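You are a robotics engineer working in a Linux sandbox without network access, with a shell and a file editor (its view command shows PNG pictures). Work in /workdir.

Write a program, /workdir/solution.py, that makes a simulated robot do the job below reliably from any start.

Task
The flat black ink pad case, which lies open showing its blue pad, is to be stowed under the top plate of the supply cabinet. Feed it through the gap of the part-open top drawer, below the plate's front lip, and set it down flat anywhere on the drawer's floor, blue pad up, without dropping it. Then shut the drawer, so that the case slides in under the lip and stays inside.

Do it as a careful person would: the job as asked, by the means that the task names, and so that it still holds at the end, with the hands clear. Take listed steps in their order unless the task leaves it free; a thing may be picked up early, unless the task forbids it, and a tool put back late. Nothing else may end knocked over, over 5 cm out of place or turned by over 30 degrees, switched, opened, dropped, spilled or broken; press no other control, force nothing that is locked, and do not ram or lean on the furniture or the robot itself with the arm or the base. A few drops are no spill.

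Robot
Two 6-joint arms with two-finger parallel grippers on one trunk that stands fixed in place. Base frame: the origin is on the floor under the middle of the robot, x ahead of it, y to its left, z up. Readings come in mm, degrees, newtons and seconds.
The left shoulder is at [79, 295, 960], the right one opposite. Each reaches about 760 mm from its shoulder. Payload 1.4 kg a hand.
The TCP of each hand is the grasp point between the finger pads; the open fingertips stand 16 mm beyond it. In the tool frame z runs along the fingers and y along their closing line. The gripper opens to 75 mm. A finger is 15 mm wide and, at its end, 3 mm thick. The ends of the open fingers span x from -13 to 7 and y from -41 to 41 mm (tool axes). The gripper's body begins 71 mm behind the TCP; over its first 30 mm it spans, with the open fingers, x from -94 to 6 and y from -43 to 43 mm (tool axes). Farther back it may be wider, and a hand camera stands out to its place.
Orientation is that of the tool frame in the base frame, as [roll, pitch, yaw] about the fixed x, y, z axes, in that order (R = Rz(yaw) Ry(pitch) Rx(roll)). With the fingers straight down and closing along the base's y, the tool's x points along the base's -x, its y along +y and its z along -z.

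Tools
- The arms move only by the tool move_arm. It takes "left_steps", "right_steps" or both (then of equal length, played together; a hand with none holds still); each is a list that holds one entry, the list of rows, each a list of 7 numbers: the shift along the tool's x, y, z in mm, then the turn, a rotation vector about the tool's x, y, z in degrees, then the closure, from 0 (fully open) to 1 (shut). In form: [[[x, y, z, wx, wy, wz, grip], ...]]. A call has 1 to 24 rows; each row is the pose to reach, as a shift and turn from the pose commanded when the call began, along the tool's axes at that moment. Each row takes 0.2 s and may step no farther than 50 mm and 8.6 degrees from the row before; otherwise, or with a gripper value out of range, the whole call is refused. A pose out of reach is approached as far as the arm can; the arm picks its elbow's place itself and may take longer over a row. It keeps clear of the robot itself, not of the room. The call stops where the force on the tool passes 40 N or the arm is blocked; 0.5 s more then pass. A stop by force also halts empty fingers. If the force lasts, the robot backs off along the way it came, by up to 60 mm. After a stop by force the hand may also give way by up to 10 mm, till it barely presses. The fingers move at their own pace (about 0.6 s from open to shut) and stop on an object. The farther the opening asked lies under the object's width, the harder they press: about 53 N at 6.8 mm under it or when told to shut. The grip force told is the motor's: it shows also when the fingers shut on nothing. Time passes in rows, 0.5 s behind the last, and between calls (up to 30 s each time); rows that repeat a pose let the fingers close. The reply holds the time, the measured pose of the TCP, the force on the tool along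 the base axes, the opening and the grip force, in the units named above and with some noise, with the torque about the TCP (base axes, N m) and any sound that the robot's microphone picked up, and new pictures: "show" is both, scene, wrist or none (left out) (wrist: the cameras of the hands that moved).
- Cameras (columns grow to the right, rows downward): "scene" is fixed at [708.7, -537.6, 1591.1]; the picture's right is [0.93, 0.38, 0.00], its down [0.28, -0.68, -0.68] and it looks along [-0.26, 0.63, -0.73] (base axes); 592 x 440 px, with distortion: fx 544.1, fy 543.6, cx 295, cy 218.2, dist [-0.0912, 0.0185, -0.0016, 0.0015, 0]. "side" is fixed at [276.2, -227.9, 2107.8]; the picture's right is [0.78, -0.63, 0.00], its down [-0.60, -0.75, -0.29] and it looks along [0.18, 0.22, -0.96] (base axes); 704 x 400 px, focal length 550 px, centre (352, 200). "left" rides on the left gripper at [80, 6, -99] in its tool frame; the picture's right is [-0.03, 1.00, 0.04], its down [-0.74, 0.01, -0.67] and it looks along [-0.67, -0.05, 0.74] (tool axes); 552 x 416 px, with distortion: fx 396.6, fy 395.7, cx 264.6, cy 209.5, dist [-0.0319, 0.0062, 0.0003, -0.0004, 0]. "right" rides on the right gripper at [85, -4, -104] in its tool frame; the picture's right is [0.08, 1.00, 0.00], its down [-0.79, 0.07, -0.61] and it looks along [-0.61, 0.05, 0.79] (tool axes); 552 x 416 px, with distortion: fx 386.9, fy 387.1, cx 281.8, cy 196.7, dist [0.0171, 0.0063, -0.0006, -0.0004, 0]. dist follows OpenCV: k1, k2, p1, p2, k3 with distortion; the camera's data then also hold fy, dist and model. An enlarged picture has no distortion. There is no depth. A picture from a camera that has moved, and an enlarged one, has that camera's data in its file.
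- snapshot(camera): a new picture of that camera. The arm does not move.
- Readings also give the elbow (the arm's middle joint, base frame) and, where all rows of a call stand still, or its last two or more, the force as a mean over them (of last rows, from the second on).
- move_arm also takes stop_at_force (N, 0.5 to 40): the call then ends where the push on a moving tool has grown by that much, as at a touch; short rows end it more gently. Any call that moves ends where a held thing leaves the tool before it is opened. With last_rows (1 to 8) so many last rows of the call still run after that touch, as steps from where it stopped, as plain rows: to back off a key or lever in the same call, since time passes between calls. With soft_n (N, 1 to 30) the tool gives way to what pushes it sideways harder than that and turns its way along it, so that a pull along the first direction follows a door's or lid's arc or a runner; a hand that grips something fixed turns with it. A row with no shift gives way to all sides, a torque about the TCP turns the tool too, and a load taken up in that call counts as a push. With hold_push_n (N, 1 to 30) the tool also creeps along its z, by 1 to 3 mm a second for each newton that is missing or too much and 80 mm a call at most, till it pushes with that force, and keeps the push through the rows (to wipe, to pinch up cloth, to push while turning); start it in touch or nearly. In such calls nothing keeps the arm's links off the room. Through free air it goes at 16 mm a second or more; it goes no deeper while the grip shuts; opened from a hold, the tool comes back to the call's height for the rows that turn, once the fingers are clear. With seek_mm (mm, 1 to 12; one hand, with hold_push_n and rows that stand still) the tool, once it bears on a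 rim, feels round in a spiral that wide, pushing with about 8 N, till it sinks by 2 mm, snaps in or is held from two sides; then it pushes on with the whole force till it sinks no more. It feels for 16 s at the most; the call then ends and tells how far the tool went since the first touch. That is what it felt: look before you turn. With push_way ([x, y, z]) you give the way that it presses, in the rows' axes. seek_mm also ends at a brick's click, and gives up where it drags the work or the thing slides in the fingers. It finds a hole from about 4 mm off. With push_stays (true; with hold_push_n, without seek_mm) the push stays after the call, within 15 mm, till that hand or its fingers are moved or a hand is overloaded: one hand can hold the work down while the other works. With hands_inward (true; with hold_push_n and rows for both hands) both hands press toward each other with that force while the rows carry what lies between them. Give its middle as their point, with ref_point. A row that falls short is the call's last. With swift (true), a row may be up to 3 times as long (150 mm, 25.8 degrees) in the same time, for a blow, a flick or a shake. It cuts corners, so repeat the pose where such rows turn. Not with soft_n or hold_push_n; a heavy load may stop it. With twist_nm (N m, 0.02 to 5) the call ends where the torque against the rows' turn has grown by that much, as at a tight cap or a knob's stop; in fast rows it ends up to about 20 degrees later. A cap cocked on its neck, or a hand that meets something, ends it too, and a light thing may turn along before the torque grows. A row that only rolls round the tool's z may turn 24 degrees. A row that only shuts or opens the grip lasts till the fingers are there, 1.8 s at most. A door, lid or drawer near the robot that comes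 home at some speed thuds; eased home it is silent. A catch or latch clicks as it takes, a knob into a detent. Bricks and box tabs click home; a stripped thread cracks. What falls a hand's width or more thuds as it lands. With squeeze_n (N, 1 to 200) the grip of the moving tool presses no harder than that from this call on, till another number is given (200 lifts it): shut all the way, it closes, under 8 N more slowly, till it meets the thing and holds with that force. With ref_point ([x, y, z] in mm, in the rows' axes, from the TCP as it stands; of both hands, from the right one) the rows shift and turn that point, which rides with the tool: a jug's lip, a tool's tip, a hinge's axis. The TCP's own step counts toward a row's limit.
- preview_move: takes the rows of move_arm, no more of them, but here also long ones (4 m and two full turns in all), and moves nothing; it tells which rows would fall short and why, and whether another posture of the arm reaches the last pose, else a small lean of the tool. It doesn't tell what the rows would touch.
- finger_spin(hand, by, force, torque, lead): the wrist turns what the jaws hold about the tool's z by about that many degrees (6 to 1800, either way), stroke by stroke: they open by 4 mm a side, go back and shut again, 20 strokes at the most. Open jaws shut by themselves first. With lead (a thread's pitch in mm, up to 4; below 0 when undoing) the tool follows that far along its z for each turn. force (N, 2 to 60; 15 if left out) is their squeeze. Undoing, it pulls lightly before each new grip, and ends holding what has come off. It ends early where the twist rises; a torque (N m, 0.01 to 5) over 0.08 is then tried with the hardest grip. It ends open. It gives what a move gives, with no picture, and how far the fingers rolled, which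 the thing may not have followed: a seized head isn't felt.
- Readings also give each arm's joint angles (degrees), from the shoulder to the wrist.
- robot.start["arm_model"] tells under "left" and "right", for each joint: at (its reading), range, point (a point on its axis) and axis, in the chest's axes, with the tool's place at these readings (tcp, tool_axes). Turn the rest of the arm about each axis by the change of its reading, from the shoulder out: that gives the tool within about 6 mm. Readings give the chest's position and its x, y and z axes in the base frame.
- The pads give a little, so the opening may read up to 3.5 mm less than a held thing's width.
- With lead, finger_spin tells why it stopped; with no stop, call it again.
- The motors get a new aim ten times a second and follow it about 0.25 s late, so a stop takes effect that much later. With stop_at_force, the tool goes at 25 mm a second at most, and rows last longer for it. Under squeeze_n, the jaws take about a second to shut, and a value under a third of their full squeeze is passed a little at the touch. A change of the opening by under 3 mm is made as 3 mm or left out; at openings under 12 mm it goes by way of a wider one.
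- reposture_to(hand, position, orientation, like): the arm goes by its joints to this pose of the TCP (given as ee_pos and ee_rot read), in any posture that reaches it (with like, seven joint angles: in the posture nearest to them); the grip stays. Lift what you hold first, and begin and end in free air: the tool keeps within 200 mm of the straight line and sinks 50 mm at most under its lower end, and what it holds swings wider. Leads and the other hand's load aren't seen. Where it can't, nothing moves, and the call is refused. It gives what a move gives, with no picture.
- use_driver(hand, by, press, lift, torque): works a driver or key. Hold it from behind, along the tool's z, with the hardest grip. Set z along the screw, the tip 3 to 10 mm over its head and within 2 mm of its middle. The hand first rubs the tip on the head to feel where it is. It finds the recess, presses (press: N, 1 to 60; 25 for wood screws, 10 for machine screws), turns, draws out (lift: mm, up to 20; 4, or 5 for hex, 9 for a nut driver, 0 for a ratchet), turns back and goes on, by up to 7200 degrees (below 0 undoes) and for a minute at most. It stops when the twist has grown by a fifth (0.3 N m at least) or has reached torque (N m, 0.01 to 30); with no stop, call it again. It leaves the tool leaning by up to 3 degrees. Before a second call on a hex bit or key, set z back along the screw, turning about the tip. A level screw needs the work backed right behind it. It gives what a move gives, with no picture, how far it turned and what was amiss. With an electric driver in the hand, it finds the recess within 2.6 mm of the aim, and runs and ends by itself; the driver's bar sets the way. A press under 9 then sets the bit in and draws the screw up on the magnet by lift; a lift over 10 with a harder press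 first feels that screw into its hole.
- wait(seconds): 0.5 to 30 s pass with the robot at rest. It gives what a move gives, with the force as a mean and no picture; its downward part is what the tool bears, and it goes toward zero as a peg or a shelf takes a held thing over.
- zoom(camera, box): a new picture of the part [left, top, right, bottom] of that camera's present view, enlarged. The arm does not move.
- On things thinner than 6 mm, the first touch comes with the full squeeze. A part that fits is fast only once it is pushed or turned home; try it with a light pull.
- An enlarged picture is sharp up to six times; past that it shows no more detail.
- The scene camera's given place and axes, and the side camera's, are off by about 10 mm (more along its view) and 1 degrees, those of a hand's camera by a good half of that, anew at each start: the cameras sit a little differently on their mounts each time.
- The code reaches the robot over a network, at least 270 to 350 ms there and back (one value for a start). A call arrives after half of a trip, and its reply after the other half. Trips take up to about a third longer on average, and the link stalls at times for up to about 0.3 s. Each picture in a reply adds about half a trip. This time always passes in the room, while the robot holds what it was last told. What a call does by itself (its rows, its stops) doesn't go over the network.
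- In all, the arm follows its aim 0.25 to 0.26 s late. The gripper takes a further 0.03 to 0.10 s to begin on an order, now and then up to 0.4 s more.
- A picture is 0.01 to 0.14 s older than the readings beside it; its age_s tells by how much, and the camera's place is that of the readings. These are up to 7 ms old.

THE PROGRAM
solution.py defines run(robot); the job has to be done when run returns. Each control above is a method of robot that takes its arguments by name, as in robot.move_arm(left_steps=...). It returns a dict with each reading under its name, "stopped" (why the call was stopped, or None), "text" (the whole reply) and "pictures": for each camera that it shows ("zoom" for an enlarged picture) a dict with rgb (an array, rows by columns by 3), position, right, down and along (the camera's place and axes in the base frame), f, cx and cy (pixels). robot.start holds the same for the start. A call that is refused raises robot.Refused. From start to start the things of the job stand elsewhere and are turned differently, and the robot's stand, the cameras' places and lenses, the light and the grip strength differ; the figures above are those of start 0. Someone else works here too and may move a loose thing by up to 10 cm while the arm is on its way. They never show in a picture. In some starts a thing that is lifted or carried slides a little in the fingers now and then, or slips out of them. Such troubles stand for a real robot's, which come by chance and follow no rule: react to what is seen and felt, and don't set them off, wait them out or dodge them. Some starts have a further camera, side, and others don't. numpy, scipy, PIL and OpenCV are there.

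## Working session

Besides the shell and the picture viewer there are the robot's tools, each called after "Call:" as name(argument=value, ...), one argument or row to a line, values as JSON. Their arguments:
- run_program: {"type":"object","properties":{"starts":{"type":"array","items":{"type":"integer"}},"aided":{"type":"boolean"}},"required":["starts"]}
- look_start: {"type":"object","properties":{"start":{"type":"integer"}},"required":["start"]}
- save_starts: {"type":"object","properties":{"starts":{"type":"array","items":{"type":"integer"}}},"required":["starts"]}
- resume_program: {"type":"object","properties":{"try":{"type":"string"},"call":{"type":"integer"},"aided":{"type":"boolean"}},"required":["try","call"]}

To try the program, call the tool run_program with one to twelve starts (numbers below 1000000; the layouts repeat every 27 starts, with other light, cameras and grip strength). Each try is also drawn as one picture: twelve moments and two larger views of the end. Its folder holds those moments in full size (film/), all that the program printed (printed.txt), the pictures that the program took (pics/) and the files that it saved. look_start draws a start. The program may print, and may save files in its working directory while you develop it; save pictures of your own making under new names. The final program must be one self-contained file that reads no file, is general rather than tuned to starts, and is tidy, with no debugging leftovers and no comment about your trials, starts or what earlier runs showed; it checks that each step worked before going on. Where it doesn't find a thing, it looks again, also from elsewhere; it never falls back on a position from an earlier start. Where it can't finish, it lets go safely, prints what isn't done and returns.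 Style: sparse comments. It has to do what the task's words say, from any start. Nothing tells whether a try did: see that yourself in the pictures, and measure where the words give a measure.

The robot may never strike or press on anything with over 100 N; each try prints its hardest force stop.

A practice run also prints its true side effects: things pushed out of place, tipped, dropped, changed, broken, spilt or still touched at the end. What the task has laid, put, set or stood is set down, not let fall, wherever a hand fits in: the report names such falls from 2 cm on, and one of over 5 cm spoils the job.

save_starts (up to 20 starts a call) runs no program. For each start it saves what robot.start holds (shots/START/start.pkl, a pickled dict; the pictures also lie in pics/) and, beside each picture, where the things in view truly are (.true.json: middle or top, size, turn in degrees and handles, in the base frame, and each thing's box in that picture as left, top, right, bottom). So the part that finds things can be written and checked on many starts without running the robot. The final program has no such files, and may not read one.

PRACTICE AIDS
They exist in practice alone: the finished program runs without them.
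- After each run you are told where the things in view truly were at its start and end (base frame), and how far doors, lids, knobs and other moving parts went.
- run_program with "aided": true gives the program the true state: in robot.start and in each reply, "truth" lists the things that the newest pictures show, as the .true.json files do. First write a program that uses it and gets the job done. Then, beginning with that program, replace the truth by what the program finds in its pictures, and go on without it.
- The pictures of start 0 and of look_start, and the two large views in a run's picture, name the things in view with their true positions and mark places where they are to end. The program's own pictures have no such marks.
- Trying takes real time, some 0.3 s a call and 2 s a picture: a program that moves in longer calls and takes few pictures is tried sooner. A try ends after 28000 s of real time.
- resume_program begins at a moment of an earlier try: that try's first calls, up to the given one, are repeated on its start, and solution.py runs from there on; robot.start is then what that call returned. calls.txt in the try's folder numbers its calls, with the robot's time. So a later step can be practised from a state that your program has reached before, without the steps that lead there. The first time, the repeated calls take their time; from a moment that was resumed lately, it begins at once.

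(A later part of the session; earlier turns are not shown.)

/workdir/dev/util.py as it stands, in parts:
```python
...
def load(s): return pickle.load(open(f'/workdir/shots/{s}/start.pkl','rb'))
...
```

```bash
cd /workdir/dev && cat p2_model.py
```

```text
# ---------------------------------------------------------------- shapes

FLOOR = -137.5          # the drawer's floor, under the plate's top
FRONT = 11.0            # the shut drawer's face, behind the plate's edge
CARCASS = np.array([box(0, 585, -307.5, 307.5, -24, 0),
                    box(30, 580, -300, -282, -420, -24), box(30, 580, 282, 300, -420, -24),
                    box(FRONT, 29, -298, 298, -420, -172)])
DRAWER = np.array([box(FRONT, 29, -298, 298, -169, -29.5),
                   box(29, 300, 255.5, 267.5, -146, -60.5), box(29, 300, -267.5, -255.5, -146, -60.5),
                   box(28, 41, -256, 256, -146, -60.5), box(28, 530, -257, 257, -146, FLOOR),
                   box(-32, -20, -102, 102, -107, -95)])
CASE = np.array([box(-50, 50, -67.1, -6.6, 2, 13.7),
                 box(-54.6, 54.6, -72.1, -69.4, 0, 15.5), box(-54.6, 54.6, -4.2, -1.5, 0, 15.5),
                 box(-54.6, -51.9, -72.1, -1.5, 0, 15.5), box(51.9, 54.6, -72.1, -1.5, 0, 15.5),
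                 box(-55, 55, 2, 71.9, 0.5, 7.9), box(-54.2, 54.2, -71.5, 71.5, 1, 6)])
FINGER = np.array([[3.6, 22.4, -47], [3.5, 7.4, -11.2], [3.6, 2.5, 15.6], [2.8, 0, 16.2], [-8.8, 0, 16],
                   [-31.2, 0.5, -10.2]])
FINGER_LINES = np.stack([FINGER[:-1], FINGER[1:]], 1)


def corners(b):
    return np.array(list(itertools.product(*zip(*b))), float)


def hand_parts(width):
    """Convex parts of fingers and gripper body in the tool frame."""
    cuts = [box(-9, 3.5, 0, 2.6, 16, 16), box(-32, 4, 0, 7.5, -11, -11), box(-54, 4, 0, 16, -31, -31),
            box(-90, 4, 0, 23.5, -49, -49), box(-90, 4, 0, 23.5, -72, -72)]
    parts = [(np.vstack([corners(a), corners(b)]) + (0, width / 2, 0)) * (1, mirror, 1)
             for a, b in zip(cuts, cuts[1:]) for mirror in (1, -1)]
    return parts + [corners(box(-94, 6, -43, 43, -101, -64)),
                    corners(box(-44, 5, width / 2 - 25, width / 2 + 24, -72, -55))]


def carcass_edges(opening):
    def edges(eye):
        solid = np.concatenate([CARCASS, [box(31, 579, -299, 299, -900, -23)], DRAWER - (opening, 0, 0)])
        points, ways, k, _ = box_edges(solid, eye, 9)
        keep = (k < len(CARCASS)) & (points[:, 0] < 560) & (points[:, 2] > -400)
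        return points[keep], ways[keep], np.zeros(keep.sum())
    return edges


def drawer_edges(opening):
    def edges(eye):
        solid = np.concatenate([DRAWER, CARCASS + (opening, 0, 0)])
        points, ways, k, _ = box_edges(solid, eye, 9)
        keep = (k < 3) & (points[:, 0] < opening + 25)
        return points[keep], ways[keep], np.zeros(keep.sum())
    return edges


def case_edges(eye):
    """Edges between the black shell and what is brighter, with the side on which that lies."""
    points, ways, k, _ = box_edges(CASE, eye, 3, skip=4)
    points, ways = points[k < len(CASE) - 1], ways[k < len(CASE) - 1]
    side = unit(np.cross(ways, points - eye))

    def black(through):
        way = (through - eye)[:, None] + 1e-9
        a, b = (CASE[:, 0] - eye) / way, (CASE[:, 1] - eye) / way
        enter, leave = np.minimum(a, b).max(-1), np.maximum(a, b).min(-1)
        return (np.where(enter < leave, enter, np.inf).argmin(1) > 0) * 1.0

    sign = black(points - 0.15 * side) - black(points + 0.15 * side)
    keep = (sign != 0) & (sign == black(points - 1.2 * side) - black(points + 1.2 * side))
    return points[keep], ways[keep], sign[keep]


def finger_edges(width):
    def edges(eye):
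        points, ways, signs = [], [], []
        for mirror, line in itertools.product((1, -1), FINGER_LINES):
            a, b = (line + (0, width / 2, 0)) * (1, mirror, 1)
            core = np.array([0, (width / 2 + 3.5) * mirror, -4])
            for t in np.linspace(0.2, 0.8, 5) if norm(b - a) < 5 else np.linspace(0.1, 0.9, 12):
                points.append(a + t * (b - a))
                ways.append(unit(b - a))
                signs.append(np.sign(np.cross(b - a, a - eye) @ (a - core)))
        return np.array(points), np.array(ways), np.array(signs)
    return edges


# ---------------------------------------------------------------- fitting shapes to edges

FAINT = 0.008           # the weakest slope that counts as an edge


@dataclass
class Fit:
    x: np.ndarray
    cover: np.ndarray
    matched: np.ndarray     # edge points of each shape
    seen: np.ndarray
    surprise: float

    @property
    def merit(self):
        return self.matched.sum() - 0.3 * self.seen.sum() - 0.7 * self.surprise

    def share(self, k, least):
        return self.matched[k].sum() / max(self.seen[k].sum(), least)


def small(x):
    return pose(turned(x[..., 3:6]), x[..., :3])


def spreads(*values):
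    return np.diag(np.square(np.hstack(values), dtype=float))


def edge_profiles(view, shapes, place, x, reach):
    """For all edge points in view: their shape, the edge strength across them, and how x moves them."""
    nudged = [place(x + 0.01 * e) for e in np.eye(len(x))]
    owner, strength, J = [np.zeros(0, int)], [np.zeros((0, 2 * reach + 1))], [np.zeros((0, len(x)))]
    for k, (shape, T) in enumerate(zip(shapes, place(x))):
        points, ways, sign = shape(inv(T)[:3, 3])
        uv, normal = edge_normals(view, T, points, ways)
        keep = view.sees(uv) & (apply(T, points)[:, 2] > 20)
        if keep.any():
            points, sign, uv, normal = points[keep], sign[keep, None], uv[keep], normal[keep]
            slope = slopes(view.shade, uv, normal, reach)
            seen = view.sees(uv[:, None] + np.arange(-reach, reach + 1)[:, None] * normal[:, None], 1)
            owner.append(np.full(len(uv), k))
            strength.append(np.where(sign == 0, np.abs(slope), sign * slope / 3) * seen)
            J.append(np.array([((view.pixels(apply(P[k], points)) - uv) * normal).sum(1) / 0.01 for P in nudged]).T)
    return np.concatenate(owner), np.vstack(strength), np.vstack(J)


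def leap(view, shapes, place, x, cover, reach, seed):
    """A wide random search around x for the best match of edges."""
    _, strength, J = edge_profiles(view, shapes, place, x, reach)
    if len(J) < 8:
        return x
    merit = np.sqrt(ramp(strength, FAINT, 8 * FAINT)) * (strength == ndimage.maximum_filter1d(strength, 5))
    merit = ndimage.grey_dilation(merit, size=(1, 3))
    root = np.linalg.cholesky(cover + 1e-9 * np.eye(len(x)))
    _, gains, axes = np.linalg.svd(J @ root, full_matrices=False)
    root = root @ axes[:max(1, (gains > np.sqrt(len(J))).sum())].T
    moves = (J @ root).astype(np.float32)
    random = np.random.default_rng(seed)
    best = np.zeros((1, root.shape[1]))
    for stride, blur in zip((1, 0.45, 0.25, 0.15, 0.08, 0.04), np.array([1, 0.7, 0.5, 0.3, 0.2, 0.1]) * reach / 5 + 2):
        slide = np.abs(np.arange(-int(blur), int(blur) + 1))[None] / blur
        soft = np.pad(ndimage.grey_dilation(merit, structure=-slide), ((0, 0), (1, 1)))
        tries = best[random.integers(len(best), size=2500)] + stride * random.normal(size=(2500, root.shape[1]))
        at = np.clip(tries.astype(np.float32) @ moves.T + reach + 1.5, 0, 2 * reach + 2).astype(int)
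        score = soft[np.arange(len(J)), at].mean(1) - 0.006 * (tries ** 2).sum(1)
        best = tries[np.argsort(-score)[:40]]
    return x + root @ best[0]


def align(view, shapes, place, cover, reaches, x=None):
    """Fits shapes to the picture's edges.

    place(x) gives each shape's pose in the camera's frame, and cover the covariance of x about zero.
    """
    x = np.zeros(len(cover)) if x is None else np.array(x, float)
    prior = inv(cover)
    for reach in reaches:
        owner, strength, J = edge_profiles(view, shapes, place, x, reach)
        offset, weight = nearest_peak(strength, FAINT)
        step = np.zeros(len(x))
        for scale in np.array([1, 0.6, 0.4, 0.3, 0.3]) * reach:
            w = weight / (1 + ((offset - J @ step) / scale) ** 2) ** 2 / (4 + reach)
            H = J.T @ (J * w[:, None]) + prior
            step = np.linalg.solve(H, J.T @ (w * offset) - prior @ x)
        x = x + step
    hit = (np.abs(offset - J @ step) < 1.5) & (weight > 0.4)
    return Fit(x, inv(H), np.bincount(owner[hit], minlength=len(shapes)),
               np.bincount(owner, minlength=len(shapes)), x @ prior @ x)


def search_edges(view, shapes, place, cover, reach, x=None, around=None, seeds=2):
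    """The best of several fits: one from x itself and some from wide searches around it."""
    x = np.zeros(len(cover)) if x is None else x
    starts = [x] + [leap(view, shapes, place, x, cover if around is None else around, reach, k) for k in range(seeds)]
    return max((align(view, shapes, place, cover, (9, 6, 4, 3), s) for s in starts), key=lambda fit: fit.merit)


# ---------------------------------------------------------------- finding things

def calibrate_camera(view, tool, width):
    """The true camera pose in the tool frame, from the outline of the open fingers, and how well it fits."""
    T = inv(view.T) @ tool
    shape = finger_edges(width)
    points, ways, sign = shape(inv(T)[:3, 3])
    normal = edge_normals(view, T, points, ways)[1] * sign[:, None] * 3
    gray = cv2.GaussianBlur(view.log.mean(2), (0, 0), 1.5)
    tries = np.array(list(itertools.product(np.arange(-19, 19.1, 1.2), np.arange(-19, 19.1, 1.2),
                                            np.arange(-26, 26.1, 2))))
    uv = view.pixels(apply(T, points) + tries[:, None])
    step = np.clip(sample(gray, uv + normal) - sample(gray, uv - normal), -0.1, 0.6)
    score = np.sqrt(np.maximum(step.reshape(len(tries), 2, -1).mean(2), 0)).sum(1)
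    x = np.r_[T[:3, :3].T @ tries[score.argmax()], 0, 0, 0]
    fit = align(view, [shape], lambda x: [T @ small(x)], spreads([7] * 3, [0.5] * 3), (7, 5, 4, 3), x)
    return inv(T @ small(fit.x)), fit.share(0, 80)


def grid(xs, ys, z):
    return np.array([(x, y, z) for x in xs for y in ys], float)


class CaseColours:
    """Scores poses of the case by the colours that its pad, its lid and its surroundings would have."""

    RING = np.vstack([grid((-60, 60), np.linspace(-66, 66, 7), 0), grid(np.linspace(-48, 48, 5), (-77, 77), 0)])
    SPOTS = (grid(np.linspace(-45, 45, 6), np.linspace(-62, -12, 4), 14.1),
             np.vstack([grid(np.linspace(-50, 50, 5), np.linspace(7, 67, 4), 8.1),
                        grid((-53.5, 53.5), (-55, -20), 16.1), grid((-30, 30), (-70.5, -3), 16.1)]), RING)

    def __init__(self, view):
        self.view = view
        rel = view.tone
        self.blue = ramp(rel[..., 2] - rel[..., 0], 0.1, 0.22) * ramp(rel[..., 2], -1.5, -1.2) * (view.hidden == 0)
        dark = ramp(-rel.mean(2), 0.4, 0.65) * (1 - self.blue)
        maps = (2 * self.blue - 1, 1.4 * dark - 1, 0.3 - 0.7 * dark - 1.3 * self.blue)
        self.maps = [np.pad((m * (view.hidden == 0))[1:-1, 1:-1], 1).astype(np.float32) for m in maps]

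    def score(self, poses):
        """The poses, in the camera's frame, have to be turned much alike."""
        eye = inv(poses[len(poses) // 2])[:3, 3]
        total = np.zeros(len(poses))
        for spots, colour in zip(self.SPOTS, self.maps):
            spots = spots[~blocked(eye, spots, CASE)]
            if len(spots):
                total += sample(colour, self.view.pixels(apply(poses, spots))).mean(1)
        return total

    def polish(self, T, spread, rounds=7):
        random = np.random.default_rng(0)
        mean, cover = np.zeros(6), np.diag(np.square(spread))
        for _ in range(rounds):
            x = random.multivariate_normal(mean, cover, 800)
            score = self.score(T @ pose(turned(x[:, 3:]), x[:, :3])) - 0.01 * ((x / spread) ** 2).sum(1)
            best = x[np.argsort(-score)[:50]]
            mean, cover = best.mean(0), np.cov(best.T) + 0.1 * cover
        T = T @ small(mean)
        return T, self.score(T[None])[0]

    def search(self, frame, heights, region):
        """The best pose flat in `frame` (given in the camera's frame) with the pad inside the region."""
        rows, columns = np.nonzero(self.blue[::3, ::3] > 0.5)
        if not len(rows):
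            return None
        camera = inv(frame)
        rays = self.view.rays(np.c_[columns, rows] * 3) @ camera[:3, :3].T
        rays = rays[rays[:, 2] < -0.05]
        spots = np.vstack([camera[:3, 3] + rays * (z + 14 - camera[2, 3]) / rays[:, 2:] for z in heights])
        spots = spots[((spots[:, :2] > region[0]) & (spots[:, :2] < region[1])).all(1)]
        spots = np.unique(np.round(spots / (5, 5, 0.5)), axis=0) * (5, 5, 0.5)
        if not len(spots):
            return None
        spots = spots[::1 + len(spots) // 3000]
        best = []
        for yaw in range(0, 360, 6):
            poses = frame @ pose(rot('z', yaw), spots) @ shift(0, 37, -14)
            score = self.score(poses)
            best.append((score.max(), poses[score.argmax()]))
        return max(best, key=lambda b: b[0])[1]


def level_line_angles(view):
    """The commonest directions, modulo 90, that the picture's straight edges have if they are level."""
    gx, gy = cv2.Scharr(view.shade, -1, 1, 0) / 32, cv2.Scharr(view.shade, -1, 0, 1) / 32
    xx, xy, yy = (cv2.GaussianBlur(m, (0, 0), 3) for m in (gx * gx, gx * gy, gy * gy))
    straight = np.hypot(xx - yy, 2 * xy) > 0.85 * (xx + yy)
    pale = ndimage.maximum_filter(view.pale, 5) > 0.8
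    rows, columns = np.nonzero(straight & pale & (np.hypot(gx, gy) > 0.025) & (view.hidden == 0))
    angle = 0.5 * np.arctan2(2 * xy, xx - yy)[rows, columns]
    uv = np.c_[columns, rows]
    across = np.cross(view.rays(uv), view.rays(uv + np.c_[-np.sin(angle), np.cos(angle)])) @ view.T[:3, :3].T
    votes = np.bincount(np.round(np.degrees(np.arctan2(across[:, 1], across[:, 0]))).astype(int) % 90,
                        np.abs(unit(across)[:, 2]) * norm(unit(across)[:, :2], axis=1), 90)
    votes = ndimage.gaussian_filter1d(votes, 1.5, mode='wrap')
    return np.argsort(-votes * (votes == ndimage.maximum_filter1d(votes, 9, mode='wrap')))[:2]


def cabinet_guesses(view, height):
    """Rough poses and openings, from the lines of plate and drawer in top-down copies of the picture."""
    cell, guesses = 6, []
    ticks = np.arange(-1500, 1500, cell)
    plane = np.stack(np.broadcast_arrays(ticks[:, None], ticks, 0), -1)
    openings = np.arange(90, 290, cell)
    gray = view.log.mean(2)

    def at(image, x, y):
        return np.roll(image, (-round(x / cell), -round(y / cell)), (0, 1))

    def mean(image, x, y):
        return cv2.blur(image.astype(np.float32), (max(1, y // cell), max(1, x // cell)))

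    for yaw in (level_line_angles(view)[:, None] + np.arange(0, 360, 90)).ravel():
        if abs(wrap(yaw)) > 125:
            continue
        uv = {z: view.project(apply(flat(0, 0, height + z, yaw), plane)) for z in (0, -27, -60, -101, -169)}

        def top_down(image, z):
            return sample(image, uv[z]) * view.sees(uv[z])

        def lines(z, axis, length):
            slope = ramp(np.abs(np.gradient(sample(gray, uv[z]), axis=axis)), 0.015, 0.08) * view.sees(uv[z])
            return mean(ndimage.maximum_filter1d(slope, 3, axis), length * axis, length * (1 - axis))

        sides, rim, walls = lines(0, 1, 400), lines(-27, 0, 590), lines(-60, 1, 110)
        score = lines(0, 0, 610) + 0.6 * rim + at(sides, 200, 307) + at(sides, 200, -307)
        score -= 2 * at(mean(top_down(1 - view.pale, 0), 400, 600), 200, 0)
        drawer = 0.5 * (at(rim, 11, 0) + at(rim, 29, 0) + at(walls, 85, 262) + at(walls, 85, -262)
                        + at(lines(-169, 0, 590), 11, 0))
        drawer += 1.5 * at(mean(ndimage.maximum_filter1d(top_down(view.warm, -101), 5, 0), 0, 200), -26, 0)
        drawer = np.array([at(drawer, -o, 0) for o in openings])
        places = apply(flat(0, 0, 0, yaw), plane)
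        score = (score + drawer.max(0)) * (places[..., 0] > 150) * (norm(places, axis=2) < 1200)
        score *= score == ndimage.maximum_filter(score, 7)
        for i, j in zip(*np.unravel_index(np.argsort(-score, axis=None)[:4], score.shape)):
            guesses.append((score[i, j], flat(*places[i, j, :2], height, yaw), openings[drawer[:, i, j].argmax()]))
    return [g[1:] for g in sorted(guesses, key=lambda g: -g[0])[:6]]


@dataclass
class Sighting:
    """The cabinet as one fixed camera has it."""
    T: np.ndarray
    opening: float
    fit: Fit
    merit: float

    @property
    def sure(self):
        return self.fit.share(0, 120) > 0.7 and self.fit.share(1, 100) > 0.7 and self.merit > 140


def fit_cabinet(view, T, opening, slack=1.0, travel=15):
    def place(x):
        local = inv(view.T) @ T @ small(x)
        return [local, local @ shift(-opening - x[6])]

    def lacks(colour, T, points):
        uv = view.pixels(apply(T, points))
        return np.mean((1 - sample(colour, uv)) * view.sees(uv))

    cover = spreads([18 * slack] * 3, np.array([0.6, 0.6, 1.2]) * slack, travel)
    fit = search_edges(view, [carcass_edges(opening), drawer_edges(opening)], place, cover, 30)
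    plate, drawer = place(fit.x)
    handle = grid([-26], np.linspace(-90, 90, 19), -101)
    handle = handle[~blocked(inv(drawer)[:3, 3], handle, DRAWER[:1])]
    merit = fit.merit - 300 * lacks(view.pale, plate, grid(range(10, 400, 30), range(-300, 301, 30), 0))
    if len(handle):
        merit -= 120 * lacks(ndimage.maximum_filter(view.warm, 5), drawer, handle)
    return Sighting(T @ small(fit.x), opening + fit.x[6], fit, merit)


def find_cabinet(view, height, others=()):
    best = max((fit_cabinet(view, *guess) for guess in [*others, *cabinet_guesses(view, height)]),
               key=lambda s: s.merit)
    for _ in range(2):
        T = flat(*best.T[:3, 3], yaw_of(best.T))
        best = max((fit_cabinet(view, T @ shift(plate), best.opening + plate - drawer)
                    for plate, drawer in ((0, 0), (30, 0), (-30, 0), (0, 30), (0, -30))), key=lambda s: s.merit)
    return best


def find_case(view, cabinet, level):
    """The case lying flat at that level of the cabinet, and how well its edges fit."""
    colours, frame = CaseColours(view), inv(view.T) @ cabinet @ shift(z=level)
    T = colours.search(frame, [0], ((-40 if level == 0 else -300, -350), (600, 350)))
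    if T is None:
        return None, 0
    T, score = colours.polish(T, np.array([5, 5, 1, 0.3, 0.3, 4]))
    fit = align(view, [case_edges], lambda x: [T @ small(x)], spreads(5, 5, 1, 0.3, 0.3, 4), (7, 5, 4, 3))
    return inv(cabinet) @ view.T @ T @ small(fit.x), fit.share(0, 130) * (score > 0.45)
```

```bash
cd /workdir/dev && cat util.py t_cab.py x_base.py; cat ../tab.py ../mont.py; cat ../solution.py | tail -120; ls ../runs
```

```text
import sys; sys.path.insert(0,'/workdir')
import pickle,numpy as np,cv2,json,glob
from tab import truth
from mont import mont
from scipy.spatial.transform import Rotation as Ro
np.set_printoptions(suppress=True,precision=1,linewidth=170)
def load(s): return pickle.load(open(f'/workdir/shots/{s}/start.pkl','rb'))
def true_cab(T):
    D=T['top supply cabinet drawer'];a=np.array(D['axis']);n=-a/np.linalg.norm(a)
    M=np.eye(4);M[:3,0]=n;M[:3,1]=[-n[1],n[0],0];M[:3,3]=np.array(D['handles'][0])+n*D['now'];return M,D['now']
def true_case(T):
    p=T['ink pad'];M=np.eye(4);M[:3,:3]=Ro.from_euler('z',p['yaw'],degrees=True).as_matrix();M[:3,3]=np.array(p['centre'])-[0,0,8];return M
def prj(p,X):
    R=np.array([p['right'],p['down'],p['along']]);c=(X-p['position'])@R.T;x=c[...,0]/c[...,2];y=c[...,1]/c[...,2]
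    k=p.get('dist',np.zeros(5));r=x*x+y*y;g=1+k[0]*r+k[1]*r*r
    return np.stack([p['f']*(x*g+2*k[2]*x*y+k[3]*(r+2*x*x))+p['cx'],p.get('fy',p['f'])*(y*g+k[2]*(r+2*y*y)+2*k[3]*x*y)+p['cy']],-1)
def parts(*n):
    fs=sorted(glob.glob('/workdir/dev/p[0-9]_*.py'));return ''.join(open(f).read() for f in fs if not n or int(f.split('/p')[-1][0]) in n)
def overlay(v,shapes,poses,sc=1):
    im=cv2.resize(v.rgb[...,::-1],None,fx=sc,fy=sc);h=cv2.resize(v.hidden,None,fx=sc,fy=sc)>0;im[h]=im[h]*.8+np.array([0,0,50])
    for sh,T,col in zip(shapes,poses,((0,255,0),(0,255,255),(0,0,255),(255,0,255))):
        p=sh(np.linalg.inv(T)[:3,3])[0];L=p@T[:3,:3].T+T[:3,3];uv=v.pixels(L[L[:,2]>20])
        for q in uv: cv2.circle(im,tuple(((q+.5)*sc).astype(int)),1,col,-1)
    return im
import os;os.environ['OMP_NUM_THREADS']=os.environ['OPENBLAS_NUM_THREADS']='1'
from util import *
exec(parts(0,1,2,3))
import time,multiprocessing as mp
cv2.setNumThreads(1)
def one(a):
    s,c=a;d=load(s);v=View(d['pictures'][c]);t=time.time()
    for h in('left','right'):
        k=Kinematics(d,h);b,r=k.balls(k.joints(reading(d,h))[0],75);v.hide_balls(b,r+16)
    Tr=truth(s);M,o=true_cab(Tr);M=M@shift(26,0,101.3)
    S=find_cabinet(v,900);T,op,f=S.T,S.opening,S.fit;K,q=find_case(v,T,0);E=inv(M)@T;K0=inv(M)@true_case(Tr)
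    ek=np.r_[(K-K0)[:3,3],wrap(yaw_of(K)-yaw_of(K0))] if K is not None else np.full(4,999.)
    return s,c,np.r_[E[:3,3],turn_of(E[:3,:3]),op-o],f.matched,f.seen,ek,q,time.time()-t,T,op,S.sure,round(S.merit)
if __name__=='__main__':
    R=mp.Pool(2).map(one,[(s,c) for s in eval(sys.argv[1]) for c in('scene','side')]);pickle.dump(R,open('cab.pkl','wb'))
    for r in R:
        if abs(r[2][:3]).max()>40 or abs(r[2][3:6]).max()>2.5 or abs(r[2][6])>9 or abs(r[5]).max()>12 or r[6]<.5 or not r[10]:print(*r[:6],round(r[6],2),*r[10:])
    print('time',np.mean([r[7] for r in R]),np.median(abs(np.array([r[2] for r in R])),0),np.median(np.array([r[5] for r in R]),0),np.percentile([r[3].sum()/r[4].sum()*100 for r in R],[0,5,50]),np.percentile([r[3].sum() for r in R],[0,5,50]))
import numpy as np, cv2, pickle
from scipy.spatial.transform import Rotation as Ro
def pose(R,p):
    T=np.eye(4);T[:3,:3]=R;T[:3,3]=p;return T
def rot(ax,d): return Ro.from_euler(ax,d,degrees=True).as_matrix()
def proj(p,X):
    d=np.array(X)-p['position']; z=d@p['along']
    return p['cx']+p['f']*(d@p['right'])/z, p['cy']+p['f']*(d@p['down'])/z, z
class Arm:
    def __init__(s,robot,h):
        s.r=robot;s.h=h;s.o=robot.start;s.C=s.M();s.g=0
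    def M(s): return pose(rot('xyz',s.o[s.h+'_ee_rot']),s.o[s.h+'_ee_pos'])
    def go(s,T,g=None,step=30,turn=7,hold=0,tag='',**k):
        if g is not None: s.g=g
        D=np.linalg.inv(s.C)@T; w=Ro.from_matrix(D[:3,:3]).as_rotvec(degrees=True)
        n=int(max(1,np.ceil(np.linalg.norm(D[:3,3])/step),np.ceil(np.linalg.norm(w)/turn)))
        rows=[[*map(float,np.r_[D[:3,3],w]*min(i,n)/n),s.g] for i in range(1,n+1+hold)]
        s.o=s.r.move_arm(**{s.h+'_steps':[rows]},**k); s.C=T.copy(); s.rep(tag); return s.o
    def rep(s,tag=''):
        M=s.M();o=s.o;h=s.h
        print(tag,'t',o['time'],'pos',M[:3,3],'err',np.round(M[:3,3]-s.C[:3,3],1),np.round(Ro.from_matrix(M[:3,:3]@s.C[:3,:3].T).as_rotvec(degrees=True),1),'F',o[h+'_ft_force'],'w',o[h+'_width'],o[h+'_finger_force'],o['stopped'])
def zoomat(robot,cam,p,X,rr,asp=1.33):
    u,v,z=proj(p,X); r=p['f']*rr/z; H,W=p['rgb'].shape[:2]
    return robot.zoom(camera=cam,box=[int(np.clip(u-r*asp,0,W-8)),int(np.clip(v-r,0,H-8)),int(np.clip(u+r*asp,8,W)),int(np.clip(v+r,8,H))])
import json,pickle,glob,sys,os
import numpy as np
def truth(s):
    T={}
    for f in glob.glob(f'/workdir/shots/{s}/pics/*.true.json'):
        for t in json.load(open(f))['things']: T[t['name']]=t
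    return T
if __name__=='__main__':
  for s in sorted(map(int,os.listdir('shots'))):
    T=truth(s); d=pickle.load(open(f'shots/{s}/start.pkl','rb'))
    p=T['ink pad']; i=T.get('top supply cabinet drawer inside',{}); D=T['top supply cabinet drawer']
    a=np.array(D['axis']);a/=np.linalg.norm(a); n=-a; l=np.array([-n[1],n[0],0]); h=np.array(D['handles'][0]); o=h+n*D['now']
    loc=lambda q:[int((np.array(q)-o)@n),int((np.array(q)-o)@l),int(q[2]-o[2])]
    yaw=np.degrees(np.arctan2(n[1],n[0]))
    print(s,'pad',p['centre'],p['size'],p['yaw'],loc(p['centre']),'| cab',int(yaw),'h',D['handles'][0],D['now'],'in',loc(i['top']) if i else None,i.get('size'), [ (k[:8],loc(v['centre'])) for k,v in T.items() if k not in('ink pad','top supply cabinet drawer inside','top supply cabinet drawer')], len(d['pictures']),d['left_ee_pos'],d['right_ee_pos'])
import cv2,numpy as np,sys
def mont(files,out,cols=2,size=(704,444),g=.8):
    ims=[]
    for f in files:
        i=cv2.imread(f) if isinstance(f,str) else f
        s=min(size[0]/i.shape[1],size[1]/i.shape[0]); i=cv2.resize(i,(min(size[0],int(i.shape[1]*s)),min(size[1],int(i.shape[0]*s))),interpolation=cv2.INTER_AREA)
        i=cv2.copyMakeBorder(i,0,size[1]-i.shape[0],0,size[0]-i.shape[1],0); i=(255*(i/255.)**g).astype(np.uint8)
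        if isinstance(f,str): cv2.putText(i,f[-34:],(4,14),0,.45,(0,255,255),1)
        ims.append(i)
    while len(ims)%cols: ims.append(ims[0]*0)
    cv2.imwrite(out,np.vstack([np.hstack(ims[i:i+cols]) for i in range(0,len(ims),cols)]))
if __name__=='__main__':
    mont(sys.argv[4:],'pics/a.png',int(sys.argv[1]),(int(sys.argv[2]),int(sys.argv[3])))


def tilt_of(T):
    return np.degrees(np.arccos(np.clip(T[..., 2, 2], -1, 1)))


def wrap(angle):
    return (angle + 180) % 360 - 180


def apply(T, points):
    return np.asarray(points, float) @ np.swapaxes(T[..., :3, :3], -1, -2) + (
        T[..., :3, 3] if np.ndim(points) == 1 else T[..., None, :3, 3])


def unit(v):
    return v / np.maximum(np.linalg.norm(v, axis=-1, keepdims=True), 1e-9)


def box(x0, x1, y0, y1, z0, z1):
    return [[x0, y0, z0], [x1, y1, z1]]


inv = np.linalg.inv
norm = np.linalg.norm


# ---------------------------------------------------------------- the arm's kinematics

UPPER, FORE, BEND, WRIST, SHOULDER = 264.0, 252.25, 13.77, 74.0, 20.0
TCP = np.array([44.0, 0.0, 166.3])        # from where the last two axes meet
TIP = np.array([2.8, 0.0, 16.0])          # the fingertips' corner on the camera's side


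def spin(axis, angle):
    c, s = np.cos(np.radians(angle)), np.sin(np.radians(angle))
    R = np.zeros(np.shape(angle) + (3, 3))
    i, j = (axis + 1) % 3, (axis + 2) % 3
    R[..., axis, axis], R[..., i, i], R[..., j, j], R[..., j, i], R[..., i, j] = 1, c, c, s, -s
    return pose(R)


class Kinematics:
    """Joint angles here turn the same way on both arms, and the fifth is zero when straight."""

    def __init__(self, start, hand):
        model = start['arm_model'][hand]
        self.base = np.array(start['chest position']) + (*model['point'][0][:2], model['point'][1][2])
        low, high = np.array(model['range'], float)[[0, 1, 3, 4, 5, 6]].T
        if model['axis'][0][2] < 0:
            low[0], high[0] = -high[0], -low[0]
        self.low, self.high = low - (0, 0, 0, 0, 90, 0), high - (0, 0, 0, 0, 90, 0)

    def frames(self, q):
        """The frames of the six joints and of the tool."""
        q = np.moveaxis(np.asarray(q, float), -1, 0)
        steps = (pose(p=self.base) @ spin(2, q[0]), shift(SHOULDER) @ spin(1, q[1]),
                 shift(z=UPPER) @ spin(1, q[2] - BEND), shift(z=FORE) @ spin(1, q[3] + BEND),
                 shift(z=WRIST) @ spin(0, q[4]), spin(2, q[5]), pose(p=TCP))
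        return list(itertools.accumulate(steps, np.matmul))

    def tool(self, q):
        return self.frames(q)[-1]

    def joints(self, T):
        """Joint angles for tool poses, and the least room they leave to a limit (negative: out of reach)."""
        R = T[..., :3, :3]
        w = T[..., :3, 3] - R @ TCP - self.base
        q0 = np.degrees(np.arctan2(w[..., 1], w[..., 0]))
        R = spin(2, -q0)[..., :3, :3] @ R
        pitch = np.degrees(np.arctan2(R[..., 0, 2], R[..., 2, 2])) % 360
        q4 = np.degrees(np.arcsin(np.clip(-R[..., 1, 2], -1, 1)))
        q5 = np.degrees(np.arctan2(R[..., 1, 0], R[..., 1, 1]))
        out = np.hypot(w[..., 0], w[..., 1]) - SHOULDER - WRIST * np.sin(np.radians(pitch))
        up = w[..., 2] - WRIST * np.cos(np.radians(pitch))
        span = np.hypot(out, up)
        elbow = np.arccos(np.clip((span ** 2 - UPPER ** 2 - FORE ** 2) / (2 * UPPER * FORE), -1, 1))
        q1 = np.degrees(np.arctan2(out, up) - np.arctan2(FORE * np.sin(elbow), UPPER + FORE * np.cos(elbow)))
        q2 = np.degrees(elbow) + BEND
        q = np.stack([q0, q1, q2, pitch - q1 - q2, q4, q5], -1)
        room = np.minimum(q - self.low, self.high - q).min(-1)
        return q, np.minimum(room, (UPPER + FORE - span) * 0.7)


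def proj(p,X):
    d=np.array(X)-p['position']; z=d@p['along']
    return p['cx']+p['f']*(d@p['right'])/z, p['cy']+p['f']*(d@p['down'])/z, z
class Arm:
    def __init__(s,robot,h):
        s.r=robot;s.h=h;s.o=robot.start;s.C=s.M();s.g=0
    def M(s): return pose(rot('xyz',s.o[s.h+'_ee_rot']),s.o[s.h+'_ee_pos'])
    def go(s,T,g=None,step=30,turn=7,hold=0,tag='',**k):
        if g is not None: s.g=g
        D=np.linalg.inv(s.C)@T; w=Ro.from_matrix(D[:3,:3]).as_rotvec(degrees=True)
        n=int(max(1,np.ceil(np.linalg.norm(D[:3,3])/step),np.ceil(np.linalg.norm(w)/turn)))
        rows=[[*map(float,np.r_[D[:3,3],w]*min(i,n)/n),s.g] for i in range(1,n+1+hold)]
        s.o=s.r.move_arm(**{s.h+'_steps':[rows]},**k); s.C=T.copy(); s.rep(tag); return s.o
    def rep(s,tag=''):
        M=s.M();o=s.o;h=s.h
        print(tag,'t',o['time'],'pos',M[:3,3],'err',np.round(M[:3,3]-s.C[:3,3],1),np.round(Ro.from_matrix(M[:3,:3]@s.C[:3,:3].T).as_rotvec(degrees=True),1),'F',o[h+'_ft_force'],'w',o[h+'_width'],o[h+'_finger_force'],o['stopped'])
def zoomat(robot,cam,p,X,rr,asp=1.33):
    u,v,z=proj(p,X); r=p['f']*rr/z; H,W=p['rgb'].shape[:2]
    return robot.zoom(camera=cam,box=[int(np.clip(u-r*asp,0,W-8)),int(np.clip(v-r,0,H-8)),int(np.clip(u+r*asp,8,W)),int(np.clip(v+r,8,H))])
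import pickle; Ro=Rotation
def run(robot):
    out=[];rnd=np.random.default_rng(1)
    t=[t for t in robot.start['truth'] if t['name']=='ink pad'][0];c=np.array(t['centre'])
    h=min(('left','right'),key=lambda h:norm(Kinematics(robot.start,h).base-c));k=Kinematics(robot.start,h)
    a=Arm(robot,h);a.rep=lambda t='':None
    for cam in('scene','side'): out.append(zoomat(robot,cam,robot.start['pictures'][cam],c,95))
    p=robot.start['pictures'][h];M=a.M();cp=apply(inv(M),p['position']);al=M[:3,:3].T@unit(p['along']-.25*p['down'])
    az=np.degrees(np.arctan2(*(c-k.base)[1::-1]));n=0
    while n<16:
        R=rot('z',az+rnd.uniform(-70,70))@rot('x',rnd.uniform(-20,20))@rot('y',180-rnd.uniform(0,45))
        T=pose(R,c+rnd.normal(0,20,3)-R@(cp+al*rnd.uniform(170,330)))
        if k.joints(T)[1]<4 or T[2,3]<c[2]+75 or apply(T,cp)[2]<c[2]+90 or norm(turn_of(R.T@a.C[:3,:3]))>90:continue
        o=a.go(T,g=0,show='wrist',hold=2);out.append(o);n+=1
        t=[t for t in o['truth'] if t['name']=='ink pad']
        if t:c=np.array(t[0]['centre'])
    pickle.dump(out,open('z.pkl','wb'))
003_start17
003_start19
007_start39
008_start19
009_start19
010_start5
011_start3
011_start5
012_start30
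012_start32
013_start16
013_start22
013_start4
013_start8
014_start16
014_start22
014_start4
014_start8
```

```bash
cd /workdir && python3 mont.py 3 592 440 shots/0/pics/*scene.png shots/1/pics/*scene.png shots/11/pics/*scene.png shots/16/pics/*scene.png shots/19/pics/*scene.png shots/41/pics/*scene.png; cat shots/0/pics/000_scene.true.json | head -c 2500; python3 -c "
import pickle;d=pickle.load(open('shots/0/start.pkl','rb'));print(d.keys());print({k:(v if k!='rgb' else 0) for k,v in d['pictures']['left'].items()})"
```

```text
{"time_s": 0.0, "things": [{"name": "ink pad", "centre": [645.0, 187.0, 909.0], "size": [110.0, 144.0, 16.0], "yaw": 49.0, "tilt": 0, "foot_top_z": [901.0, 917.0], "box": [370, 165, 466, 238]}, {"name": "top supply cabinet drawer inside", "top": [722.0, 149.0, 764.0], "size": [511.0, 486.0], "yaw": -45.0}, {"name": "top supply cabinet drawer", "centre": [675.0, 103.0, 782.0], "handles": [[502.0, -70.0, 800.0]], "moves": "slides", "axis": [-0.71, -0.7, 0.0], "now": 185.0, "shut_open": [0.0, 475.0], "box": [250, 168, 505, 447]}, {"name": "roll of clear tape", "centre": [556.0, 257.0, 775.0], "size": [106.0, 106.0, 24.0], "yaw": 115.0, "tilt": 0, "foot_top_z": [763.0, 787.0], "box": [347, 189, 385, 232]}]}dict_keys(['stopped', 'text', 'time', 'left_ee_pos', 'left_ee_rot', 'left_ft_force', 'left_torque', 'left_width', 'left_finger_force', 'left_joint angles', 'left_elbow', 'right_ee_pos', 'right_ee_rot', 'right_ft_force', 'right_torque', 'right_width', 'right_finger_force', 'right_joint angles', 'right_elbow', 'chest position', 'chest axes', 'pictures', 'arm_model'])
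{'position': array([ 250.3,  220.9, 1065.3]), 'right': array([ 0.0268,  0.9985, -0.0483]), 'down': array([0.7506, 0.0119, 0.6607]), 'along': array([ 0.6603, -0.0539, -0.7491]), 'f': 396.6, 'cx': 264.6, 'cy': 209.5, 'fy': 395.7, 'dist': array([-0.0319,  0.0062,  0.0003, -0.0004,  0.    ]), 'model': 'radial', 'age_s': 0.028, 'rgb': 0}
```

View /workdir/pics/a.png

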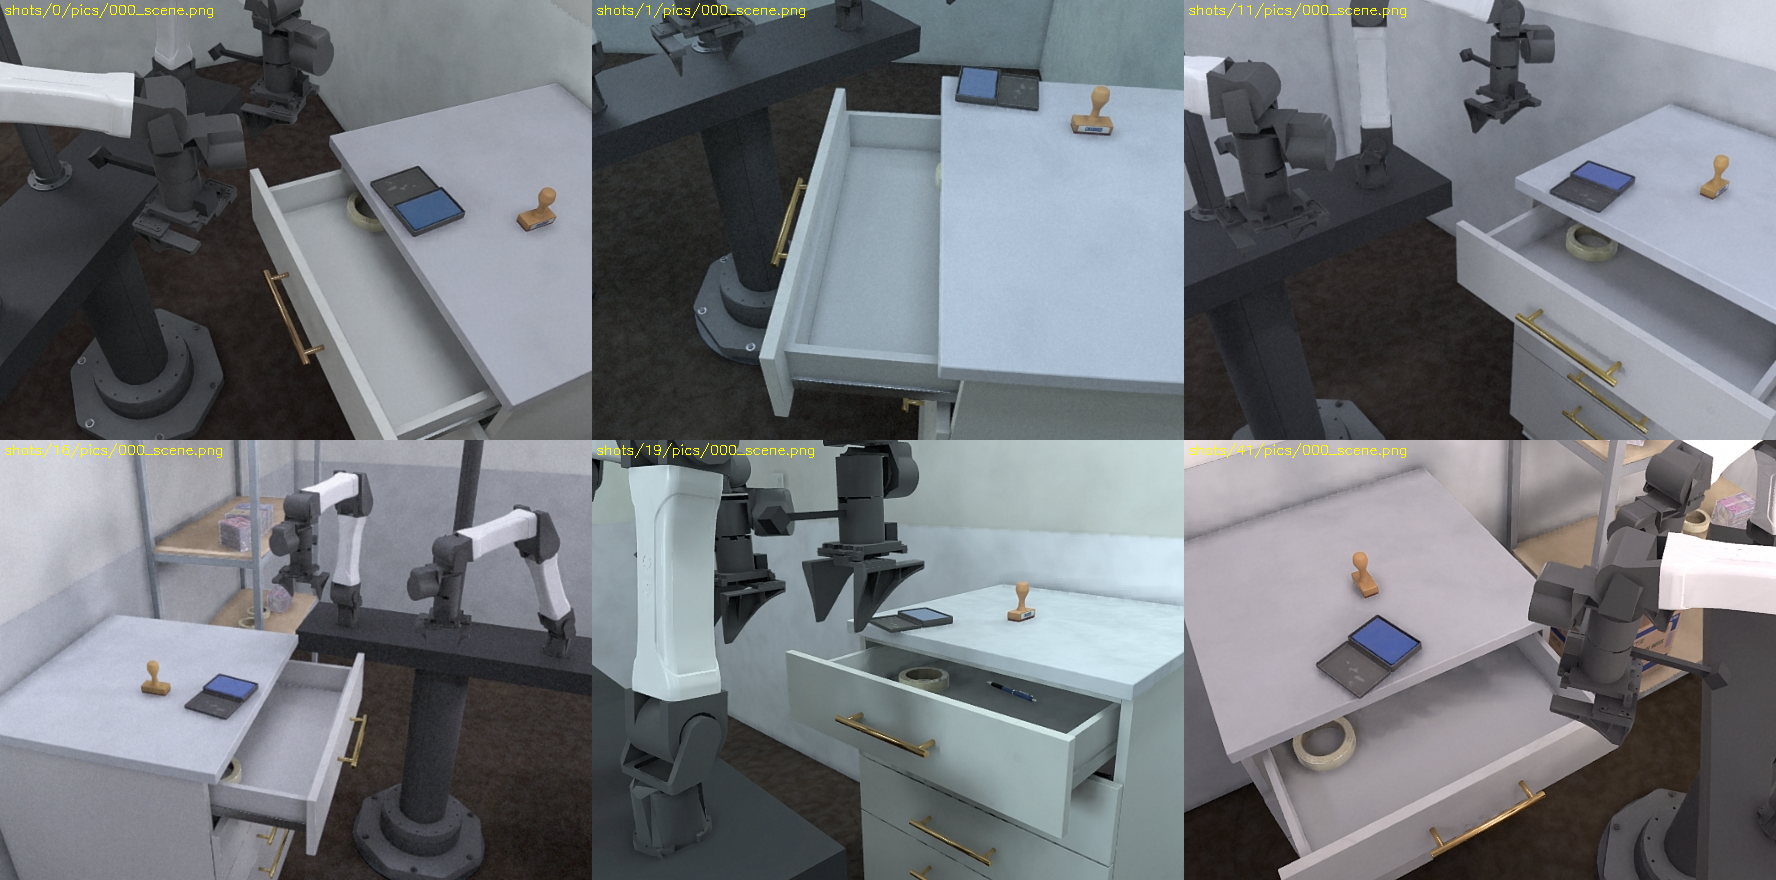

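```bash
cd /workdir && ls runs/010_start5 runs/009_start19; cut -c1-220 runs/010_start5/printed.txt | head -40; cut -c1-260 runs/010_start5/calls.txt | head -12; python3 -c "
import pickle;d=pickle.load(open('shots/0/start.pkl','rb'));print(d['arm_model']['left']['range'],d['arm_model']['right']['range'])"
```

```text
runs/009_start19:
calls.txt
film
film.png
pics
printed.txt
solution.py

runs/010_start5:
calls.txt
film
film.png
pics
printed.txt
solution.py
z.pkl
[ 249.4 -738.3 1358.3] 77.9829582354663
 t 1.2 pos [ 312.9 -228.9  970.1] err [ 0.  -0.1 -2.8] [0.1 0.7 0.3] F [-0.1, -1.2, -3.3] w 75.0 0.0 None
 t 5.8 pos [ 346.8 -280.   972.2] err [ 0.1  1.  -0.7] [-0.1  0.2 -0.2] F [-0.2, 0.9, -1.1] w 75.0 0.0 None
 t 8.4 pos [ 347.  -280.2  972.3] err [ 0.3  0.8 -0.6] [-0.1  0.2  0. ] F [1.9, 0.4, 0.9] w 0.0 40.2 None
[1, 0, 0] t 10.7 pos [ 347.5 -280.1  972.3] err [-1.2  0.9 -0.6] [-0.1  0.1  0. ] F [-0.2, 0.5, 0.0] w 0.0 39.7 None
[1, 0, 0] t 11.7 pos [ 347.6 -281.1  972.3] err [-3.1 -0.1 -0.6] [-0.1  0.1 -0.1] F [-3.2, 0.8, -1.1] w 0.0 39.6 None
[1, 0, 0] t 12.8 pos [ 350.  -281.3  972.4] err [-2.7 -0.3 -0.5] [-0.1  0.1 -0.2] F [-3.6, -0.1, -1.5] w 0.0 39.8 None
[1, 0, 0] t 13.8 pos [ 352.6 -280.8  973.3] err [-2.1  0.2  0.4] [-0.  -0.2 -0.2] F [-2.9, -0.4, -0.3] w 0.0 40.1 None
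[1, 0, 0] t 14.9 pos [ 355.3 -281.2  973.6] err [-1.4 -0.2  0.7] [-0.  -0.2 -0.2] F [-1.6, 0.6, 0.0] w 0.0 40.3 None
[-1, 0, 0] t 15.9 pos [ 355.2 -281.   973.6] err [0.5 0.  0.7] [ 0.1 -0.2 -0.2] F [1.5, 1.7, 0.6] w 0.0 40.1 None
[-1, 0, 0] t 17.0 pos [ 355.1 -281.1  973.7] err [ 2.4 -0.1  0.8] [ 0.  -0.3 -0.2] F [5.5, 2.0, 2.4] w 0.0 40.1 None
[-1, 0, 0] t 18.1 pos [ 352.8 -280.8  972.3] err [ 2.1  0.2 -0.6] [-0.2  0.1  0. ] F [-0.4, -0.9, -0.8] w 0.0 40.1 None
[-1, 0, 0] t 19.1 pos [ 351.2 -280.8  972.2] err [ 2.5  0.2 -0.7] [-0.1  0.1  0. ] F [2.6, 0.7, 0.2] w 0.0 40.6 None
[-1, 0, 0] t 20.2 pos [ 349.3 -281.1  971.9] err [ 2.6 -0.1 -1. ] [-0.2  0.2  0. ] F [3.1, 0.9, 1.6] w 0.0 40.1 None
[-1, 0, 0] t 21.2 pos [ 347.2 -281.1  971.7] err [ 2.5 -0.1 -1.2] [-0.1  0.3  0.1] F [4.6, -0.2, 1.8] w 0.0 39.6 None
[-1, 0, 0] t 22.3 pos [ 344.6 -281.7  971.6] err [ 1.9 -0.7 -1.3] [-0.1  0.3  0.1] F [4.7, 0.0, 1.4] w 0.0 40.0 None
[0, 1, 0] t 23.3 pos [ 344.5 -279.9  971.7] err [ 1.8 -0.9 -1.2] [-0.1  0.3  0.1] F [1.7, 0.5, -0.7] w 0.0 40.3 None
[0, 1, 0] t 24.4 pos [ 343.9 -277.3  971.7] err [ 1.2 -0.3 -1.2] [-0.1  0.3  0.2] F [1.2, -0.1, 1.0] w 0.0 40.2 None
[0, 1, 0] t 25.4 pos [ 343.6 -275.4  971.6] err [ 0.9 -0.4 -1.3] [-0.1  0.3  0.1] F [1.9, -0.1, 0.7] w 0.0 39.9 None
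[0, 1, 0] t 26.4 pos [ 343.2 -273.3  971.5] err [ 0.5 -0.3 -1.4] [-0.1  0.3  0.1] F [1.8, -0.6, -0.1] w 0.0 40.4 None
[0, 1, 0] t 27.5 pos [ 342.6 -271.5  971.6] err [-0.1 -0.5 -1.3] [-0.1  0.3  0.1] F [-0.5, -1.3, -0.3] w 0.0 39.9 None
[0, -1, 0] t 28.5 pos [ 342.7 -272.5  971.4] err [-0.   0.5 -1.5] [-0.1  0.3  0. ] F [1.7, 0.3, 1.1] w 0.0 39.8 None
[0, -1, 0] t 29.6 pos [ 342.8 -273.1  971.6] err [ 0.1  1.9 -1.3] [-0.1  0.3 -0.1] F [2.9, 1.7, 1.0] w 0.0 40.2 None
[0, -1, 0] t 30.6 pos [ 343.1 -275.3  971.5] err [ 0.4  1.7 -1.4] [-0.1  0.3 -0.2] F [2.4, 1.0, 0.5] w 0.0 40.4 None
[0, -1, 0] t 31.7 pos [ 343.1 -277.   971.7] err [ 0.4  2.  -1.2] [-0.1  0.3 -0.2] F [4.1, 1.8, 1.4] w 0.0 39.3 None
[0, -1, 0] t 32.7 pos [ 343.7 -279.5  971.8] err [ 1.   1.5 -1.1] [-0.1  0.3 -0.2] F [2.4, 1.3, 0.8] w 0.0 39.4 None
[0, -1, 0] t 33.8 pos [ 344.  -281.9  971.7] err [ 1.3  1.1 -1.2] [-0.1  0.3 -0.2] F [3.1, 1.2, 1.6] w 0.0 39.6 None
[0, -1, 0] t 34.8 pos [ 344.  -283.6  971.6] err [ 1.3  1.4 -1.3] [-0.1  0.3 -0.2] F [3.2, 0.7, 0.2] w 0.0 40.1 None
[0, 0, -1] t 35.9 pos [ 343.7 -283.8  970.1] err [ 1.   1.2 -0.8] [-0.1  0.3 -0.2] F [3.2, 2.0, 2.1] w 0.0 39.5 None
[0, 0, -1] t 36.9 pos [ 342.7 -284.   967.6] err [-0.   1.  -1.3] [-0.2  0.5 -0.2] F [4.6, 0.3, 1.6] w 0.0 40.1 None
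[0, 0, -1] t 38.0 pos [ 343.  -284.2  966.9] err [ 0.3  0.8 -0. ] [-0.1  0.3 -0.2] F [3.3, 2.2, 1.5] w 0.0 39.8 None
[0, 0, -1] t 39.0 pos [ 342.8 -284.2  964.1] err [ 0.1  0.8 -0.8] [-0.1  0.3 -0.1] F [2.8, 0.4, -0.3] w 0.0 40.2 None
[0, 0, -1] t 40.1 pos [ 342.9 -284.2  963. ] err [0.2 0.8 0.1] [-0.1  0.3 -0.1] F [2.5, 1.1, 2.3] w 0.0 40.3 None
[0, 0, 1] t 41.1 pos [ 342.9 -284.1  963.1] err [ 0.2  0.9 -1.8] [-0.1  0.3 -0.1] F [0.8, 1.5, -0.4] w 0.0 40.9 None
[0, 0, 1] t 42.2 pos [ 341.5 -284.2  963. ] err [-1.2  0.8 -3.9] [-0.2  0.6 -0.1] F [-0.4, -0.4, -1.9] w 0.0 40.1 None
[0, 0, 1] t 43.2 pos [ 341.4 -284.6  965.1] err [-1.3  0.4 -3.8] [-0.2  0.6 -0.1] F [-1.0, -0.1, -2.0] w 0.0 40.0 None
[0, 0, 1] t 44.2 pos [ 341.6 -284.8  966.8] err [-1.1  0.2 -4.1] [-0.2  0.6 -0.1] F [0.0, 0.5, -2.0] w 0.0 39.6 None
[0, 0, 1] t 45.3 pos [ 341.7 -284.4  968.4] err [-1.   0.6 -4.5] [-0.2  0.6 -0.1] F [-0.1, 0.6, -2.2] w 0.0 40.3 None
[0, 0, 1] t 46.3 pos [ 341.4 -284.9  970.7] err [-1.3  0.1 -4.2] [-0.2  0.8 -0.1] F [-0.4, 0.2, -2.9] w 0.0 40.0 None
[0, 0, 1] t 47.4 pos [ 341.4 -284.6  972. ] err [-1.3  0.4 -4.9] [-0.2  0.8 -0.1] F [-0.6, 0.1, -2.0] w 0.0 39.5 None
1 1.2 s move_arm
2 1.7 s zoom
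3 2.2 s zoom
4 5.8 s move_arm
5 6.3 s zoom
6 6.8 s zoom
7 8.4 s move_arm
8 8.9 s zoom
9 9.4 s zoom
10 10.7 s move_arm
11 11.7 s move_arm
12 12.8 s move_arm
[[-148.0, 173.0], [-88.0, 118.0], [0.0, 0.0], [2.0, 175.0], [-88.0, 88.0], [2.0, 178.0], [-118.0, 118.0]] [[-148.0, 173.0], [-88.0, 118.0], [0.0, 0.0], [2.0, 175.0], [-88.0, 88.0], [2.0, 178.0], [-118.0, 118.0]]
```

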